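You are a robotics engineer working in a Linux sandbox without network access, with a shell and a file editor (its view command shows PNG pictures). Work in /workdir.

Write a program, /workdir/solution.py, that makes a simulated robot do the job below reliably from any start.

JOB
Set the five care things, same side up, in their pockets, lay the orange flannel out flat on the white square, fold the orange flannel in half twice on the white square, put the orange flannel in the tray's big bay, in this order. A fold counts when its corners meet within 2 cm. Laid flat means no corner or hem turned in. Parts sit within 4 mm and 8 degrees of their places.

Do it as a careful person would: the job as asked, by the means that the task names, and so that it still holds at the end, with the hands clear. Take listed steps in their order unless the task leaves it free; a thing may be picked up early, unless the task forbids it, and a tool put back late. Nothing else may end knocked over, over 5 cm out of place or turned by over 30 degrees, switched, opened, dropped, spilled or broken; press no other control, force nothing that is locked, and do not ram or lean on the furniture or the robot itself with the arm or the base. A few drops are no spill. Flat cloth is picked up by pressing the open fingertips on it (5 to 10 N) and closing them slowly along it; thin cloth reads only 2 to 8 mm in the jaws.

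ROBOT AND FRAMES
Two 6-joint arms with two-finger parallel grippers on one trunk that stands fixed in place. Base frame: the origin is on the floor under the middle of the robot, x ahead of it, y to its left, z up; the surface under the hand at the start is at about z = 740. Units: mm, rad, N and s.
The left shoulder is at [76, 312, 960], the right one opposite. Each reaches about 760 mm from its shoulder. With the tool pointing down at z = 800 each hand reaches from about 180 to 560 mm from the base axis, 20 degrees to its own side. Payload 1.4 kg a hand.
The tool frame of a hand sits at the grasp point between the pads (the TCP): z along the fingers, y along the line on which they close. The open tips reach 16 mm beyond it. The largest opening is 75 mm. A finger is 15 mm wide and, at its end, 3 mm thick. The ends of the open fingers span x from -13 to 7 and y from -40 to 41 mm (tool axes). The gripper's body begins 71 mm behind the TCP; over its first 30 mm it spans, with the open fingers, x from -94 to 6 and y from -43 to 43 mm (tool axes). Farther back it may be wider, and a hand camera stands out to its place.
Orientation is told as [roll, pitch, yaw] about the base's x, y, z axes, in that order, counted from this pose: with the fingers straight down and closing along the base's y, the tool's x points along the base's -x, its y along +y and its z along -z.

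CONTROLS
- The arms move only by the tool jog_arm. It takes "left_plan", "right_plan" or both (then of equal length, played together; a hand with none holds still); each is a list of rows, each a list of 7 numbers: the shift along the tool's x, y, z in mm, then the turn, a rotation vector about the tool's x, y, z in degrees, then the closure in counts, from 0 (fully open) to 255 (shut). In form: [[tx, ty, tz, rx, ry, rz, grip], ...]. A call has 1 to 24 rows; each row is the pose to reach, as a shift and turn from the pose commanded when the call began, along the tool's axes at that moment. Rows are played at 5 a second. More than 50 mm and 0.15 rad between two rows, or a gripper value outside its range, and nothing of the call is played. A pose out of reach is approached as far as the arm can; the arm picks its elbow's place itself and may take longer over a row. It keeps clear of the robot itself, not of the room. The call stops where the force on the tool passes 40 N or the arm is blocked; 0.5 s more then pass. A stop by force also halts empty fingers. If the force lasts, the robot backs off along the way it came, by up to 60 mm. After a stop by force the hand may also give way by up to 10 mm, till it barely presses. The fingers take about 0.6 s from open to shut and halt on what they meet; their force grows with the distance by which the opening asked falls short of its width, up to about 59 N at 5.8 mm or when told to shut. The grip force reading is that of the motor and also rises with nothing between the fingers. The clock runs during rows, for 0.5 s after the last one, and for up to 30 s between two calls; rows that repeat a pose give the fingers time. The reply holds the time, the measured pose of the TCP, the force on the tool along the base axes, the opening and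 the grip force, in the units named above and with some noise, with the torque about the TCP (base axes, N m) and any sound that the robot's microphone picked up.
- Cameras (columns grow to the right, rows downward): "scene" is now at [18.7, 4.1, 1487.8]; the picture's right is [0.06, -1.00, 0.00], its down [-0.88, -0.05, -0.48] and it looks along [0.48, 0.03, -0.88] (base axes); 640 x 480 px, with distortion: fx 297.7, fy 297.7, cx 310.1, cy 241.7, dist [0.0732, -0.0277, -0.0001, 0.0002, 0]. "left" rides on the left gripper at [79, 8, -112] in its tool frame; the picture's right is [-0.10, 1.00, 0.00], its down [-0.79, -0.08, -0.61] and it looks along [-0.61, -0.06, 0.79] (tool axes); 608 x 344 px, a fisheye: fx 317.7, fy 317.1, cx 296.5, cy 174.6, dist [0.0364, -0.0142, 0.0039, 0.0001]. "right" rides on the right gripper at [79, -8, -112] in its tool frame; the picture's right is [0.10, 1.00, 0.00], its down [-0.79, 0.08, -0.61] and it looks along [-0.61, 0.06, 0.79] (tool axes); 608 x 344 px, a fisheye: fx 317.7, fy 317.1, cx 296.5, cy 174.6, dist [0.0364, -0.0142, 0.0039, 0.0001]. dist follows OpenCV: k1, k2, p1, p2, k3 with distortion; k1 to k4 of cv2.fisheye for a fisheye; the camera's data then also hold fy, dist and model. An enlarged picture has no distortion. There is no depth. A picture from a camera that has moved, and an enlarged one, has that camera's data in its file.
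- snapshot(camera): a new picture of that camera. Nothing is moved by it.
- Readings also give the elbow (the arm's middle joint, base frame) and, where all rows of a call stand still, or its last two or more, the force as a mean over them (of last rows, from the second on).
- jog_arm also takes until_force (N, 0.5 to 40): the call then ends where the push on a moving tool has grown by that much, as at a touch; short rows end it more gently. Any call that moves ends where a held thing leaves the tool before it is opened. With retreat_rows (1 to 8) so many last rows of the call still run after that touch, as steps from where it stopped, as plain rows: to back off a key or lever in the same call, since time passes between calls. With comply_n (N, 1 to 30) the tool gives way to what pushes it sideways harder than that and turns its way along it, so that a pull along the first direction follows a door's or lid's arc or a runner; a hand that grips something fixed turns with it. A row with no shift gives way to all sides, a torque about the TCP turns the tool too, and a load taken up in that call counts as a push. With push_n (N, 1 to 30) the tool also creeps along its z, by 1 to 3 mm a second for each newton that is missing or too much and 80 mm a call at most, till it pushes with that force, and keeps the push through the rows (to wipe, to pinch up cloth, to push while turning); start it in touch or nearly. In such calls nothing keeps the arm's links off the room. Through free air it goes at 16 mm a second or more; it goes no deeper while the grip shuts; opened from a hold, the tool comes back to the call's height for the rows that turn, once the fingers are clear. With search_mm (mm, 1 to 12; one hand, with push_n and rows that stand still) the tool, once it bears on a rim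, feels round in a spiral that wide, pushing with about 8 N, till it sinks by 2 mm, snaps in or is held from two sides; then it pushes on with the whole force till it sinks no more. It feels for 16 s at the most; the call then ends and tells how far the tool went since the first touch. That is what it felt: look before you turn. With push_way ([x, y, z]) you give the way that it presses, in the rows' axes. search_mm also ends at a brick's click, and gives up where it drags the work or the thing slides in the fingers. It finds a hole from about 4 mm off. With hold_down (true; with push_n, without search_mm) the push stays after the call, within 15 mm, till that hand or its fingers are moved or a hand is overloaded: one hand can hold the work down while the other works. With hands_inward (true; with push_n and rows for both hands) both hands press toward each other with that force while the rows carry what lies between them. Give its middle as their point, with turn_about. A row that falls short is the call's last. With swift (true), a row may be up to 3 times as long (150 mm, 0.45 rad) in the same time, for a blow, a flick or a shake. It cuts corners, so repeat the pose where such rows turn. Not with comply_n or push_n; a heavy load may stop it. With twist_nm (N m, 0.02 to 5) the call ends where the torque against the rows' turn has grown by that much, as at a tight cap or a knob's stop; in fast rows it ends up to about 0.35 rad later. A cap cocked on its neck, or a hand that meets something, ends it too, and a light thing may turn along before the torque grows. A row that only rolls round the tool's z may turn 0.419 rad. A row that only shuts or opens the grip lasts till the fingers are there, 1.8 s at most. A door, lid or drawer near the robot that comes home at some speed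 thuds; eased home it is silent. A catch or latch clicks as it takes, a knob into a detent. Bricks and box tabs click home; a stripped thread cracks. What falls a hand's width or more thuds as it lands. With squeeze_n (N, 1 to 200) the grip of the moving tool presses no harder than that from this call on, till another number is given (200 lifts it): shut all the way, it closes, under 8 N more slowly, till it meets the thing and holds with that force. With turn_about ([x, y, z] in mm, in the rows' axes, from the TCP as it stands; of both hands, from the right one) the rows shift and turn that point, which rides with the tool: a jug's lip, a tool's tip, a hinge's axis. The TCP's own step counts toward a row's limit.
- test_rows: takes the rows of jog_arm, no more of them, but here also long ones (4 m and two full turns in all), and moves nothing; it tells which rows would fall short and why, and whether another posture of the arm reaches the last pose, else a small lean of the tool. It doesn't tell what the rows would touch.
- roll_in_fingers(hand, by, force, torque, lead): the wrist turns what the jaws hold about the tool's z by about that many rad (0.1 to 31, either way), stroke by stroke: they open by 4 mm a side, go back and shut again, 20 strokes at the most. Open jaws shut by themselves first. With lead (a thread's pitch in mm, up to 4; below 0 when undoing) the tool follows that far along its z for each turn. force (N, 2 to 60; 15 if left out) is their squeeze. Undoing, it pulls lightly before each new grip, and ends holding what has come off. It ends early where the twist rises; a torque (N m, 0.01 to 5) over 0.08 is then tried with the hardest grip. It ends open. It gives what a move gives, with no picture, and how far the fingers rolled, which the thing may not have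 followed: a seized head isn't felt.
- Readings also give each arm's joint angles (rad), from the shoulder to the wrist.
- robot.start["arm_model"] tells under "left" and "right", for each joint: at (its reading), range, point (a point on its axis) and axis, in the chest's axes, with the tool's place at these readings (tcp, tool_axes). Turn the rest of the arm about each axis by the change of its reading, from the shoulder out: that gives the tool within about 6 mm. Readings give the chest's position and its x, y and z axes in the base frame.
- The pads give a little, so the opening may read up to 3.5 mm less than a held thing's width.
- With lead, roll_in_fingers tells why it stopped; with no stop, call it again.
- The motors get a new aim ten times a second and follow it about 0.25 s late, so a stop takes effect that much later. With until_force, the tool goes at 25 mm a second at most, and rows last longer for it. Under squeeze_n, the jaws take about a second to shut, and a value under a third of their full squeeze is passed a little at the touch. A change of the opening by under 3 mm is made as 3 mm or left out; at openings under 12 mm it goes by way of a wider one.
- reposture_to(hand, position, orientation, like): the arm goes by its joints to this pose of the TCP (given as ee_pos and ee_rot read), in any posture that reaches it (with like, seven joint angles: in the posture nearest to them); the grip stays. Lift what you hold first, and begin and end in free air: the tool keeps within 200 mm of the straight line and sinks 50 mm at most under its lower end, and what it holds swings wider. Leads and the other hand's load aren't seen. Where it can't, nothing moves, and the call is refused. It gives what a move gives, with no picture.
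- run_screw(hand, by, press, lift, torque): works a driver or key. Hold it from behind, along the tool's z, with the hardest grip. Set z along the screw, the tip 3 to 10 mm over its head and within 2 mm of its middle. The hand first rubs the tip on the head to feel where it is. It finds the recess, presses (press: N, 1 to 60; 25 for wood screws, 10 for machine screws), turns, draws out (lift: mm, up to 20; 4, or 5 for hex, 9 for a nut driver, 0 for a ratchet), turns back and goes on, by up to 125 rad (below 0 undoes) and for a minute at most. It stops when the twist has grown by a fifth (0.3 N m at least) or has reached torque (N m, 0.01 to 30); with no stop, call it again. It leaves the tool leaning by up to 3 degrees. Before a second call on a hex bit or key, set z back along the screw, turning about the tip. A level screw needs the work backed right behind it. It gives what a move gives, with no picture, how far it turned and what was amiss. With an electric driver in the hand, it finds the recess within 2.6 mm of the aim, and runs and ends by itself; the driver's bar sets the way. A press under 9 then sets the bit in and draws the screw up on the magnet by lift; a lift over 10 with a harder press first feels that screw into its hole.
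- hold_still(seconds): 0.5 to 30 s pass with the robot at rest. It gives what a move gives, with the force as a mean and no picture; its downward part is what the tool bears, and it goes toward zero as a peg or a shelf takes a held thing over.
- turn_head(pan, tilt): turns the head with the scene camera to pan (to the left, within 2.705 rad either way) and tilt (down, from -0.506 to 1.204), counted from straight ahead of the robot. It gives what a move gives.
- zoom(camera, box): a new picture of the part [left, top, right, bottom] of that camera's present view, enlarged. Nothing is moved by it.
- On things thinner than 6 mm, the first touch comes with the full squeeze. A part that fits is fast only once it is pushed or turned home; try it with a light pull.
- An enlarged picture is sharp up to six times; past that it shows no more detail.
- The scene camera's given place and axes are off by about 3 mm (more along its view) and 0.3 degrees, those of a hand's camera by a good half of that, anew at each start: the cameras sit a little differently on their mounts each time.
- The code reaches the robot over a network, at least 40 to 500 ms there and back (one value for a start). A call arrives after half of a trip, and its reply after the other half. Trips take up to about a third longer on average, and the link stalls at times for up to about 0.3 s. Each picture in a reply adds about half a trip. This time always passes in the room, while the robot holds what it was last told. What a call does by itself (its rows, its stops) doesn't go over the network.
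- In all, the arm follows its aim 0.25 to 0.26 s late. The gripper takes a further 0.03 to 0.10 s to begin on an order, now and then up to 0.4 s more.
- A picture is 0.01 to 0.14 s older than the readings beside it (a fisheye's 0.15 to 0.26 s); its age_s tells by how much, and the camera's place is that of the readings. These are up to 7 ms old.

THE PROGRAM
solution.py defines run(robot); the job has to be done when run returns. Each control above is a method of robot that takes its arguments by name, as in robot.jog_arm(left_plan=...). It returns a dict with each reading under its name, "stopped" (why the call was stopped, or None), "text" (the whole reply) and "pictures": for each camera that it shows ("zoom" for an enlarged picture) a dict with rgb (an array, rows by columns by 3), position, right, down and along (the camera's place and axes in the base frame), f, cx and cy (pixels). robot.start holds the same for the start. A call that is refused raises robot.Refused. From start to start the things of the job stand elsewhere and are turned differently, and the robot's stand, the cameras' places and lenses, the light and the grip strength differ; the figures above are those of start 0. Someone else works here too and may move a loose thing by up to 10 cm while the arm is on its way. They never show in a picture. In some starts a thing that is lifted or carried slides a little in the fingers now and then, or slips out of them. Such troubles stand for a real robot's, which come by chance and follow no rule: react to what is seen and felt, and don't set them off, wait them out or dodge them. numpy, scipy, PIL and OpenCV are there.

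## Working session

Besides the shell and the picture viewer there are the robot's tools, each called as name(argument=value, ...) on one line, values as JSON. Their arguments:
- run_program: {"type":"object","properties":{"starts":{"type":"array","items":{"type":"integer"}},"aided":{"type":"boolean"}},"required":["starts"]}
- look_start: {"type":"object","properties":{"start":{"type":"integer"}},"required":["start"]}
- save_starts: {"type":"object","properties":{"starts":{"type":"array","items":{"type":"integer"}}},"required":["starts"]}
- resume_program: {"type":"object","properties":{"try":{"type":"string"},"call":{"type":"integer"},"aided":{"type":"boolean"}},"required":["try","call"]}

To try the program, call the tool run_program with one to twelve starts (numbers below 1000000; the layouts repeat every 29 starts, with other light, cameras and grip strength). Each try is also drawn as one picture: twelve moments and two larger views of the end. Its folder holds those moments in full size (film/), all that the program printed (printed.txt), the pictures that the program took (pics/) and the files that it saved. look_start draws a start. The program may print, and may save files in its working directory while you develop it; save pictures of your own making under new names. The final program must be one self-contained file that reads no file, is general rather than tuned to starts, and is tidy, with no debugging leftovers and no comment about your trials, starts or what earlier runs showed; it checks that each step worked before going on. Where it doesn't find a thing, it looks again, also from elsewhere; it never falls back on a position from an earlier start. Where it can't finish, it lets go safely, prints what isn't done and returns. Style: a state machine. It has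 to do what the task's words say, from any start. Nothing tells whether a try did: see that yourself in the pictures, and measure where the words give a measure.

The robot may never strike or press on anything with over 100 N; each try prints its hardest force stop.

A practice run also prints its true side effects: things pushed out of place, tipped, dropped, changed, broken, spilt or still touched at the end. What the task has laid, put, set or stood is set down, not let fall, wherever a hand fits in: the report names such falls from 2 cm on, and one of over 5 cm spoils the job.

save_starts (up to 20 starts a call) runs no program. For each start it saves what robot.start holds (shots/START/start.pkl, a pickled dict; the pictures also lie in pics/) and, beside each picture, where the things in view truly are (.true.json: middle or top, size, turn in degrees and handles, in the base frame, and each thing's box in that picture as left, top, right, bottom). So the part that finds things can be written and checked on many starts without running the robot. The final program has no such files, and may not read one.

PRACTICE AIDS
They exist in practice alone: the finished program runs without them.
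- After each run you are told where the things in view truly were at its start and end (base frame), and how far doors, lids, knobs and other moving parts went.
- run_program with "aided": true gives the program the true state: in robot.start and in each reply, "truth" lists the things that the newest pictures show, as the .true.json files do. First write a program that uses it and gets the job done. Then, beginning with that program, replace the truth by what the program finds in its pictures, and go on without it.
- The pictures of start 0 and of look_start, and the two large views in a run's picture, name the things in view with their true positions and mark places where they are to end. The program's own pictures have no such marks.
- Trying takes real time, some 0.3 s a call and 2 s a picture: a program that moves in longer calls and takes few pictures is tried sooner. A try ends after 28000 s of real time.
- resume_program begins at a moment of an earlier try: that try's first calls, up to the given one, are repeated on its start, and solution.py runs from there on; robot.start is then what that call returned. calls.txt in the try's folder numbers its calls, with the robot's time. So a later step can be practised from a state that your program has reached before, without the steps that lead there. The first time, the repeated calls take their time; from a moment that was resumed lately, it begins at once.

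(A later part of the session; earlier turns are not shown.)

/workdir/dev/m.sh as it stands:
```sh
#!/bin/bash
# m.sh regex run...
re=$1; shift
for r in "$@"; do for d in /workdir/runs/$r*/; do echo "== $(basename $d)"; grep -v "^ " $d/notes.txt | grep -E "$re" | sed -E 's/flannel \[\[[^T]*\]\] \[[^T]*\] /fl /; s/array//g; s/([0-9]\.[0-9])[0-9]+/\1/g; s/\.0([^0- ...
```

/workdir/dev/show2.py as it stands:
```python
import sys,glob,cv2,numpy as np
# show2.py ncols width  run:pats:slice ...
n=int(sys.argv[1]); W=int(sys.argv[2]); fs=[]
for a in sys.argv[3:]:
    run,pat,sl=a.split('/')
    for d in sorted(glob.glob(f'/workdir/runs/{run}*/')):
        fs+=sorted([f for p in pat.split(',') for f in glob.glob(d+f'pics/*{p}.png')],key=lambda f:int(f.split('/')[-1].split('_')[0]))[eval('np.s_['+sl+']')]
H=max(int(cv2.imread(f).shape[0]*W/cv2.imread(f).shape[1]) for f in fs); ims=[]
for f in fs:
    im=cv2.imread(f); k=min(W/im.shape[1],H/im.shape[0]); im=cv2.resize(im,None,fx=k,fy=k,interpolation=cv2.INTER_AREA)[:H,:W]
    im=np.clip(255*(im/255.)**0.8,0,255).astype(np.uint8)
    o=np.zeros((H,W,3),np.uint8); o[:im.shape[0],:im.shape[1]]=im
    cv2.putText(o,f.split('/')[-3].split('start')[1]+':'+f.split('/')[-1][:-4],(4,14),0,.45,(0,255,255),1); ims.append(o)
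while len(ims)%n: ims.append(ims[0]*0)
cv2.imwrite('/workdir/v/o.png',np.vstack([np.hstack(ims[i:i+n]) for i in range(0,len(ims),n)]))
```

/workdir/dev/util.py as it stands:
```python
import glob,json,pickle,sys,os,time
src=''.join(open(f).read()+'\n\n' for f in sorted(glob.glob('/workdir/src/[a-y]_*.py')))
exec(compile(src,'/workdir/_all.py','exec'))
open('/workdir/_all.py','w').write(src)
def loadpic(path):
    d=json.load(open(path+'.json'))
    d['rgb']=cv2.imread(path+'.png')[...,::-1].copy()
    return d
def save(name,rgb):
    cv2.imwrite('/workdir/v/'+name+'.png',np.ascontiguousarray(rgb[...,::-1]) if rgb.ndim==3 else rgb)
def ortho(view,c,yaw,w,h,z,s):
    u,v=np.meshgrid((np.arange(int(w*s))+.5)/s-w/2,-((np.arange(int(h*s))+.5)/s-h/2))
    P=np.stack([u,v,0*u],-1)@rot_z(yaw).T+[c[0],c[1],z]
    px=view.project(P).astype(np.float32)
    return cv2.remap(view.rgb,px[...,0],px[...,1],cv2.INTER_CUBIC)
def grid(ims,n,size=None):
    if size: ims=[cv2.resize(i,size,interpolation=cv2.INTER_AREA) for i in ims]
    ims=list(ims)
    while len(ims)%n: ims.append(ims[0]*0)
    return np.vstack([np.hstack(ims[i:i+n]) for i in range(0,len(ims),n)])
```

resume_program(try="062_start13", call=78, aided=true)

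```text
start 13: the program ran to its end; ended at 228 s after 24 calls; force stops 0; side effects: none; picture: runs/121_start13/film.png
truly, at the start (base frame, mm): wooden care tray middle [493.0, -165.0, 751.0], turned -156.0 degrees; small wax tin middle [672.0, 387.0, 753.0], turned 102.0 degrees; crepe eraser middle [744.0, -374.0, 754.0], turned 64.0 degrees; small wax tin middle [438.0, -421.0, 753.0], turned -173.0 degrees; cream jar middle [372.0, 411.0, 764.0], turned 15.0 degrees; welt brush middle [428.0, 522.0, 758.0], turned -73.0 degrees; orange flannel middle [541.0, 185.0, 749.0], its own corners [[448.0, 99.0, 741.0], [583.0, 30.0, 743.0], [638.0, 272.0, 741.0], [496.0, 336.0, 741.0]], 57% lying open; white square top [397.0, 180.0, 740.0], turned -90.0 degrees; tray's big bay top [554.0, -138.0, 745.0], turned -156.0 degrees
truly, at the end (base frame, mm): wooden care tray middle [493.0, -165.0, 751.0], turned -156.0 degrees; small wax tin middle [672.0, 387.0, 753.0], turned 102.0 degrees; crepe eraser middle [744.0, -374.0, 754.0], turned 64.0 degrees; small wax tin middle [438.0, -421.0, 753.0], turned -173.0 degrees; cream jar middle [372.0, 411.0, 764.0], turned 15.0 degrees; welt brush middle [428.0, 522.0, 758.0], turned -73.0 degrees; orange flannel middle [376.0, 153.0, 748.0], its own corners [[449.0, 106.0, 741.0], [423.0, 102.0, 741.0], [439.0, 92.0, 741.0], [450.0, 107.0, 742.0]], 28% lying open; white square top [397.0, 180.0, 740.0], turned -90.0 degrees; tray's big bay top [554.0, -138.0, 745.0], turned -156.0 degrees
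```

```bash
cd /workdir && dev/m.sh '\] (g|pinched|hang|at|fl 1[1-4])' 118 119 120 121; python3 dev/show2.py 4 320 118/left/-1: 119/left/-1: 120/left/-1: 121/left/-1: 118/zoom/-1: 119/zoom/-1: 120/zoom/-1: 121/zoom/-1:
```

```text
== 118_start13
[2] fl 175 TRUE1 gaps [-3,-6] [2,-4] at [[442,35,741],[438,291,741]]
[8] pinched 7.4
[9] at [-127,-133,125,129] [55,52,53,51]
[12] g 56 10 7.4 5.9 [20,27,40,26] [20,27,41,25]
[14] hang [-89,-81,-62,-93] 5.9
[24] fl 130 TRUE2 max 76 rel [-40,65] [-25,-2] [4,10] at [422,55,741]
== 119_start13
[2] fl 175 TRUE1 gaps [-3,-6] [2,-4] at [[442,35,741],[438,291,741]]
[8] pinched 2.1
[9] at [-127,-133,125,129] [38,35,37,35]
[12] g 50 26 2.1 2.1 [6,25,23,6] [6,27,21,4]
[14] hang [-145,-107,-107,-146] 2.1
[24] fl 128 TRUE2 max 223 rel [-3,48] [-5,50] [-64,214] at [438,51,742]
== 120_start13
[2] fl 175 TRUE1 gaps [-3,-6] [2,-4] at [[442,35,741],[438,291,741]]
[8] pinched 3.4
[9] at [-129,-135,123,127] [39,36,37,35]
[12] g 56 26 3.4 3.2 [24,29,34,26] [21,26,36,24]
[14] hang [-108,-103,-72,-106] 3.2
[24] fl 127 TRUE2 max 30 rel [-7,0] [-26,-10] [-2,8] at [436,90,741]
== 121_start13
[2] fl 175 TRUE1 gaps [-3,-6] [2,-4] at [[442,35,741],[438,291,741]]
[8] pinched 3
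[9] at [-128,-134,124,128] [64,61,62,60]
[12] g 52 0 3 3 [12,21,17,15] [12,22,16,13]
[14] hang [-125,-109,-105,-122] 3.0
[24] fl 124 TRUE2 max 27 rel [-26,-4] [-10,-14] [1,1] at [449,106,741]
```

View /workdir/v/o.png

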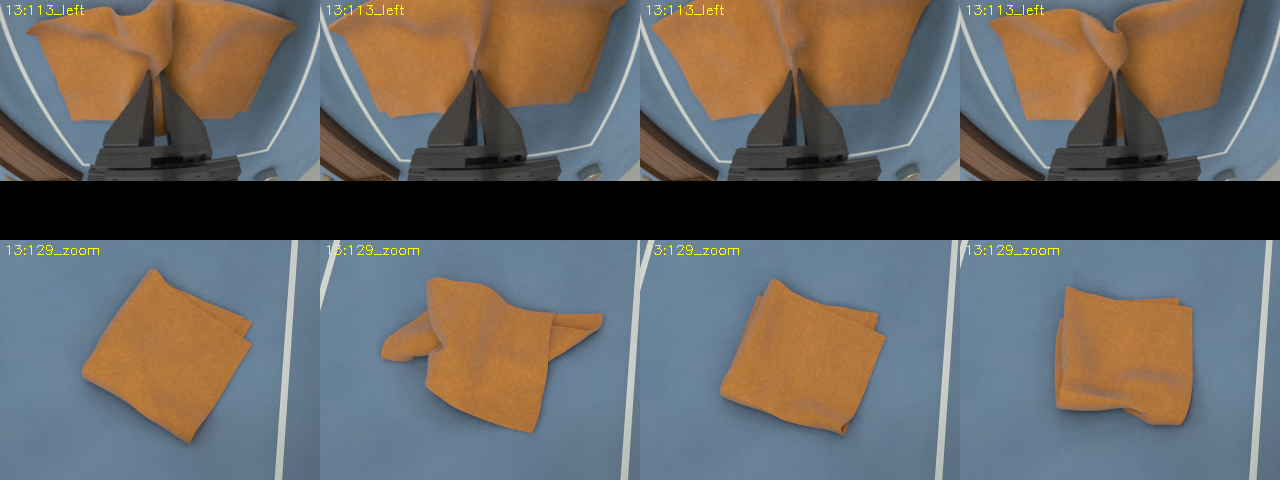

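```bash
cd /workdir && dev/m.sh '\] (swing|level|opening|slid|clamped|flap|tips|held|page|snap|fl )' 108_start6 108_start4 | tail -52; python3 dev/show2.py 4 320 108_start6/zoom/-9: 108_start4/zoom/-7:
```

```text
== 108_start6
[215] swing left 0 [377.3,200.7,740]
[215] swing right 0.3 [377.3,200.7,740]
[236] level 0 -0.4 [0.4,3.9,15.5] [-0.9,-0.5,0.7]
[237] level -0 0.3 [-4.4,2.3,12.7] [0.6,-0.8,0.6]
[242] opening -4 11.4 [-14,-14,3.5,4,4.5,6,8,10.5,13,10.5,7,5,4,3,1.5,1,0.5,0,-1]
[245] slid 3.6 -4.8 -5.3 [-1.9,-10.8,4.7]
[249] clamped 3.1
[255] slid -0 -1 -3.2 [2,5.2,1.9]
[256] clamped 2.4
[257] flap False 24.7 -22.0
[258] flap False 29.7 22.5
[259] tips [[-224,-15],[-220,-22],[36,-10],[29,-7]]
[260] snap TRUE1 gaps [4,-7] [7,-3] at [[259,142,741],[511,164,747]]
[260] page right 0 0 0
[260] page right 0.1 0.1 0.1
[260] page left 0 0.2 0.1
[260] page left 0.3 1 0.2
[262] snap TRUE1 gaps [4,-7] [-3,-9] at [[259,142,741],[380,171,868]]
[265] held TRUE2 max 36 rel [3,-5] [-13,10] [-13,23] at [259,142,741] [3,4.4,16.5] [-2,-4.4,11.9]
[266] snap TRUE2 max 36 rel [3,-5] [-13,10] [-13,23] at [259,142,741]
== 108_start4
[259] swing left 0 [378,162.2,740]
[259] swing right 0.2 [378,162.2,740]
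[280] level 0 -0.4 [0.4,3.1,13.4] [-0.1,-0.5,-4.7]
[281] level -0 0.2 [-4.8,1.5,11.7] [0.5,-0.2,-5]
[286] opening -7 9.2 [-14,-14,2,2.5,3.5,5.5,8,10,9.5,6,3,1.5,1,0.5,0.5,0,0,-0.5,-1]
[289] slid 3.4 -4.4 -2.9 [-3,-10,5]
[293] clamped 1.7
[300] slid -6.7 -1.3 -1.2 [2,4.2,1.8]
[301] clamped 0
```

View /workdir/v/o.png

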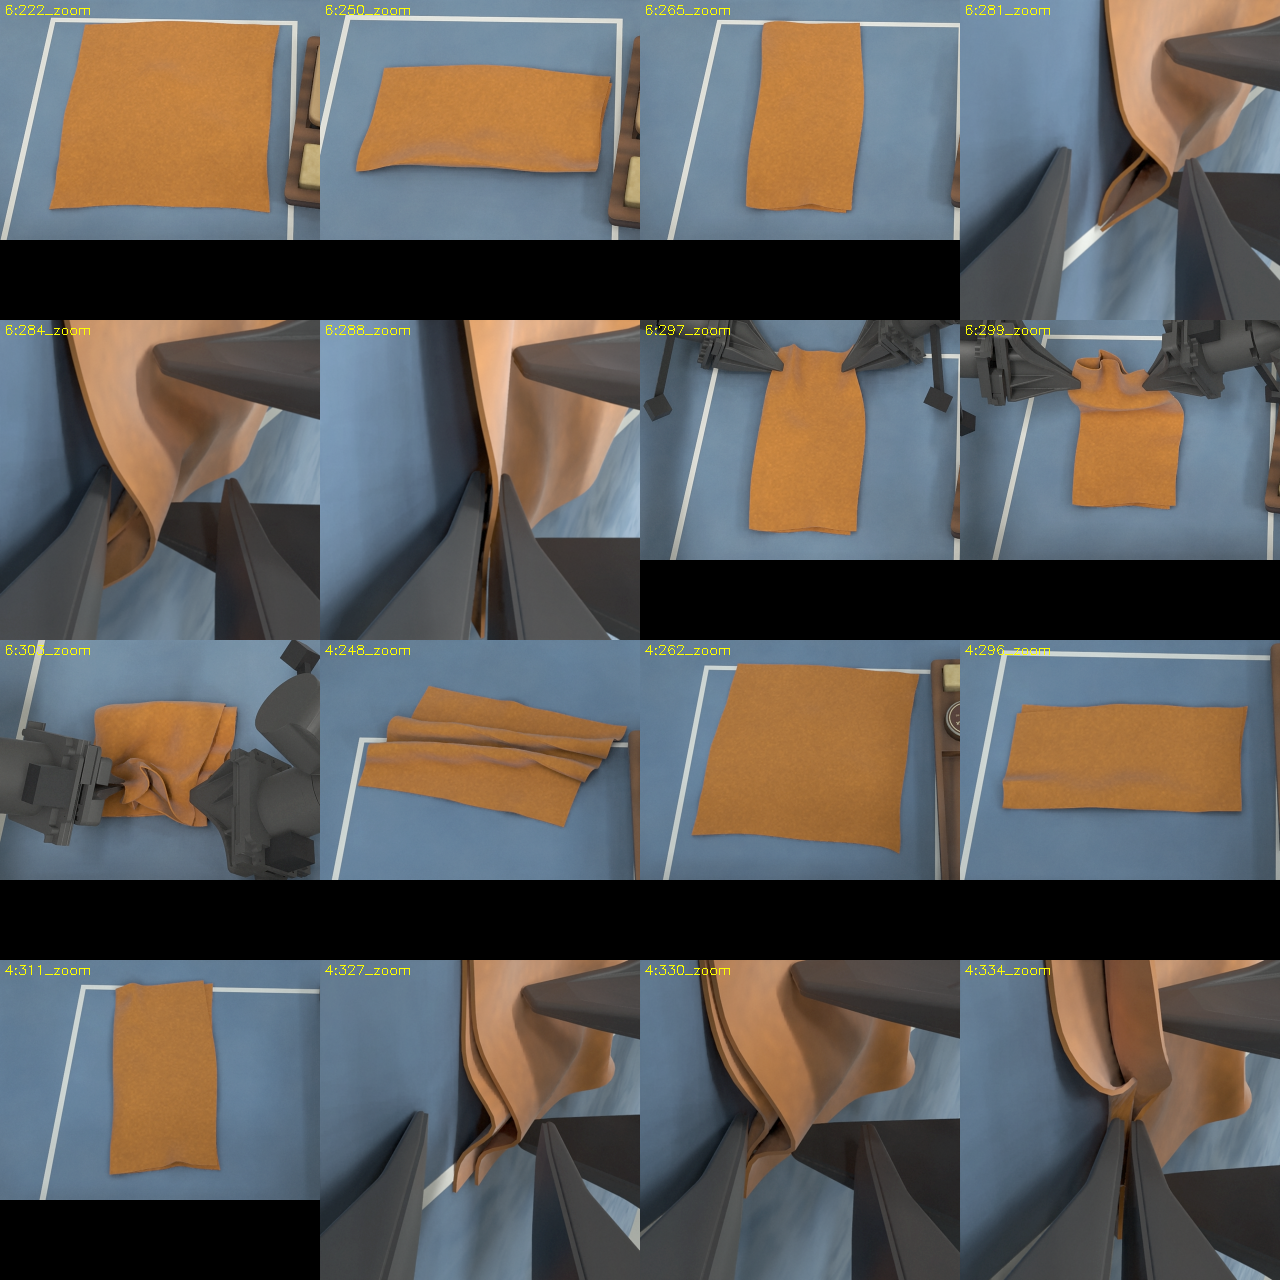

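```bash
cd /workdir && grep -E '\] (flannel|spread|stretch|drawn|pressed|corners|uneven|pinched)' runs/108_start13/notes.txt | sed -n '/flannel/,$p' | sed -E 's/array//g; s/([0-9]\.[0-9])[0-9]+/\1/g; s/\.0([^0-9])/\1/g; s/, +/,/g' | cut -c1-200 | head -42; cat dev/t14.py; cat dev/data.py | head -40; grep -n "BAY\|TRAY_" src/d_shapes.py | head
```

```text
[223] flannel [[451,101],[584,33],[637,272],[499,334]] [102,8,100,14,104,43] 182 TRUE [[448,99],[583,30],[638,272],[496,336]]
[223] spread 0 3 True
[227] pressed None (([4.3 ,0.8,6.7]),([-3.7,-3.5,3.8])) (([ 0.2,0.2,-0.1]),([-0.5,-0,1.1]))
[229] drawn None (([31.1,17.1,-2.2]),([6.1,1.2,5.6])) (([10.4,4.9,-6]),([ 4,1.9,10.9]))
[236] flannel [[328,78],[577,59],[567,310],[317,308]] [3,1,1,21,23,-4] 245 TRUE [[326,74],[577,56],[567,311],[313,308]]
[236] spread 0 3 True
[241] pressed None (([-0.6,-0.6 ,5.8]),([-1.3,-1.1,3.  ])) (([ 1.3 ,-4.3,4.3]),([-0.5,0.1,0.8 ]))
[242] drawn None (([6.8,4.1,0.5]),([3.1,2.3,5.8])) (([12.9,-1.3,-8.4]),([2.4,3.9,5.5]))
[249] flannel [[266,42],[519,13],[541,263],[296,297]] [-2,1,5,-4,3,-4] 251 TRUE [[263,39],[518,10],[542,264],[293,297]]
[249] spread 0 3 True
[253] pressed None (([-0.8,-1.1,5.1]),([-0.7,-1.2,2.8])) (([-1.1,0.3,4]),([-0.1,0.2 ,0.7]))
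[254] drawn None (([6,0.7,1.2]),([3.2,2.5,5.2])) (([-2.5,2,-9]),([0.7,0.5,0.6]))
[261] flannel [[263,42],[515,11],[540,261],[295,296]] [-3,1,4,-5,3,-4] 252 TRUE [[260,38],[515,8],[541,262],[291,296]]
[261] spread 0 3 True
[265] pressed None (([-1,-0.5,5.2]),([-0.3,-0.5,3.2])) (([-2.3,1.4,3.4]),([-0.3,0.2,0.7]))
[266] drawn None (([4.3,0.9,1.1]),([3.2,2.6 ,5.2])) (([-4.6,3.1 ,-7.9]),([1.1,0.6,0.3]))
[273] flannel [[261,42],[514,10],[539,260],[294,296]] [-2,1,4,-5,3,-4] 252 TRUE [[259,38],[513,7],[540,261],[291,296]]
[273] spread 0 3 True
[277] pressed None (([-0.4,-0,5.5]),([0.3,0.8,3.8])) (([-1.7 ,-0.1,3.6]),([-0.3,-0,1]))
[278] drawn None (([4.1,2,0.8]),([3.5,2.7,4.8])) (([-4.1,0.6,-8.3]),([0.7,0.6,0.5]))
[285] flannel [[261,42],[514,10],[539,260],[294,296]] [-3,1,4,-5,2,-4] 252 TRUE [[258,38],[513,7],[540,261],[291,296]]
[285] spread 0 3 True
[289] pressed None (([-1.5,-1.2,5.2]),([-0.5,-0.5,2.6])) (([-1.6,0,4.8]),([-0.7,0.1,0.8]))
[290] drawn None (([3.3 ,1,1.2]),([3.3 ,2.5,5.1])) (([-3.9,0.4,-8.9]),([ 0.9,0.4,-0.8]))
[297] flannel [[261,42],[514,10],[539,260],[294,296]] [-3,1,4,-4,3,-4] 252 TRUE [[258,39],[513,7],[540,261],[291,296]]
[300] corners right [[-1.6,5.1],[0.9,4.2]]
[301] corners left [[0.3,3.7],[-3.4,2.8]]
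[303] pressed None (([-1,-0.4,4.4]),([-1.4,-2,9.3]))
[305] pressed None (([-1.3,-0.2,-8.1]),([-0.7,1.8,8.  ]))
[306] pinched 7 6.7 stopped in row 13 (left hand): the held thing left the tool; the commanded pose is now the measured one
[309] pinched 2.3 2.3 None
[311] corners right [False,[4.6,7.1]]
[312] corners left [[-6.7,-14.7],[-9.2,7.1]]
[312] uneven -14.9 2.3
[325] flannel [[323,42],[442,46],[438,280],[315,294]] [134,18,128,0,93,78] 172 TRUE1 gaps [20,23] [-20,18] at [[421,20,741],[438,280,741]]
[329] pressed None (([ 0.1,-0.8,-6.4]),([-1,-0,1.2])) (([-0.4,0.1,6.3]),([0,0.1,5.8]))
[339] flannel [[274,87],[504,108],[462,233],[256,208]] [21,121,44,130,118,89] 177 TRUE1 gaps [23,-14] [17,21] at [[248,97,741],[504,105,741]]
[344] pressed None (([ 0.4,0.1,-2.1]),([-1.2,0.2 ,0.8]))
[350] pressed None (([-1.7,0.7,4.6]),([-2.1,-1.9,2.8]))
[369] pressed None (([-1.5,0.6,-6.2]),([-1.4,-0.6,1.2]))
exec(open('/workdir/dev/data.py').read())
import sys,types
N=[]
def note(*a): N.append(a)
def done_table(t):
    tb=true_table(t); tb.cloth=None; tb.things=[]
    for kind in KINDS:
        for p in kind.pockets: tb.things.append(Thing(kind,tb.pocket_pose(p),p))
    return tb
def folder(n):
    st,t=shot(n); H=Hands(Link(FakeRobot(st)),done_table(t)); return Folder(H,None)
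if __name__=='__main__':
  for n in eval(sys.argv[1]):
    f=folder(n); L,R=f.left,f.right; N.clear()
    c=f.crease+[60,0,0]; fl=types.SimpleNamespace(middle=c,corners=c+np.array([[-60,-126,0],[60,-126,0],[60,126,0],[-60,126,0]]))
    P=f.strip_place(); w=[f.swing(a,fl,P) for a in (L,R)]
    out=[n,P[:2].round(),round(P[1]-f.table.square[1,3]),[float(a[2].round(2)) for a in N],all(w) and [round(hands_apart(a,b)) for a,b in zip(*w)][::5]]
    for th in eval(sys.argv[2]):
        al=toward(math.radians(th)); way=across(al); N.clear(); ok=[]
        for arm,inset in ((R,36),(L,26)):
            p=P+way*arm.sign*40; S=f.scoop_at(arm,p+al*(126-inset)+way*arm.sign*20,-way*arm.sign,arm.sign)
            ok.append(S and round(wrap(S.heading-angle_of(-way*arm.sign)),1))
            try: S and f.page(S,p+al*(126-inset),p-al*(126-inset))
            except Trouble: N.append((0,0,'X'))
        out.append(f'|{ok} '+' '.join(','.join(f'{x:.2g}' if not isinstance(x,str) else x for x in a[2:]) for a in N[1::2]))
    print(*out)
exec(open('/workdir/dev/util.py').read())
def shot(n):
    st=pickle.load(open(f'/workdir/shots/{n}/start.pkl','rb'))
    t=json.load(open(glob.glob(f'/workdir/shots/{n}/pics/*scene.true.json')[0]))['things']
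    return st,t
def tr(t,key): return [x for x in t if key in x['name'] and 'goal' not in x['name'] and ('bay' not in x['name'] or key=='bay')]
def runlog(run):
    d=glob.glob(f'/workdir/runs/{run}/')[0]
    st,LOG,extra=pickle.load(open(d+'log.pkl','rb'))
    fs=sorted(glob.glob(d+'pics/*.png'),key=lambda f:int(os.path.basename(f).split('_')[0]))
    fs=[f for f in fs if not os.path.basename(f).startswith('000_')]
    out=[];k=0;last=st
    for name,args,rec in LOG:
        if 'left_ee_pos' in rec: last=rec
        for c,p in (rec.get('pictures') or {}).items():
            p=dict(p); p['rgb']=cv2.imread(fs[k])[...,::-1].copy(); k+=1
            out.append(dict(cam=c,args=args,pic=p,truth=rec.get('truth'),last=last,file=fs[k-1]))
    return st,out
KEY={'tin':TIN,'jar':JAR,'brush':BRUSH,'eraser':ERASER}
class FakeRobot:
    def __init__(s,st): s.start=st
def true_table(t):
    x=tr(t,'tray')[0]; tb=Table(flat_pose(*x['centre'][:2],math.radians(x['yaw'])),flat_pose(*tr(t,'square')[0]['top'][:2],0))
    for k,kind in KEY.items():
        for x in tr(t,k): tb.things.append(Thing(kind,flat_pose(*x['centre'][:2],math.radians(x['yaw']))))
    c=np.array(tr(t,'orange')[0]['own_corners'],np.float32)[:,:2]; (cx,cy),(w,h),a=cv2.minAreaRect(c.copy())
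    tb.cloth=(flat_pose(cx,cy,math.radians(a)),(w+6,h+6,18))
    return tb
def fake_arms(st):
    link=Link(FakeRobot(st)); return [Arm(link,'left'),Arm(link,'right')]
class Replay:
    """a link that hands out the pictures of a run"""
    def __init__(s,pics): s.pics=list(pics)
    def call(s,name,**k):
        p=s.pics.pop(0); return {'pictures':{p['cam']:p['pic']}}
def note(*a): print(*[np.round(x,2) if isinstance(x,(float,np.ndarray)) else x for x in a])
def draw(v,edges,im=None,c=(255,0,0)):
    im=v.rgb.copy() if im is None else im
    for p in v.project(edges.points): cv2.circle(im,(int(p[0]*8),int(p[1]*8)),6,c,-1,cv2.LINE_AA,3)
    return im
80:TRAY_SIZE, TRAY_TOP, POCKET_FLOOR, BAY_FLOOR = (332.0, 220.0), 22.0, 9.5, 5.0
81:TRAY_TINT = [(0.57, -0.49, -0.4), (0.58, -0.5, -0.7)]
82:TRAY_BALANCE = np.array([40.0, 0.0, 0.0])
83:BAY_CENTRE, BAY_SIZE = np.array([-66.0, 0.0, 0.0]), (184.0, 204.0)
84:TRAY_RIMS = (circle_edges(66, 69, TRAY_TOP, 28.2, BRIGHT) + circle_edges(66, -69, TRAY_TOP, 28.2, BRIGHT)
85:             + circle_edges(66, 0, TRAY_TOP, 22.8, BRIGHT) + box_edges(133, 69.4, TRAY_TOP, 37, 53, BRIGHT)
86:             + box_edges(133, -37.4, TRAY_TOP, 39, 115, BRIGHT)
87:             + box_edges(BAY_CENTRE[0], 0, TRAY_TOP, *BAY_SIZE, BRIGHT)).flipped()
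100:    outline = box_edges(0, 0, TRAY_TOP, *TRAY_SIZE, WARM, trim=9)
102:    return TRAY_RIMS + outline
```

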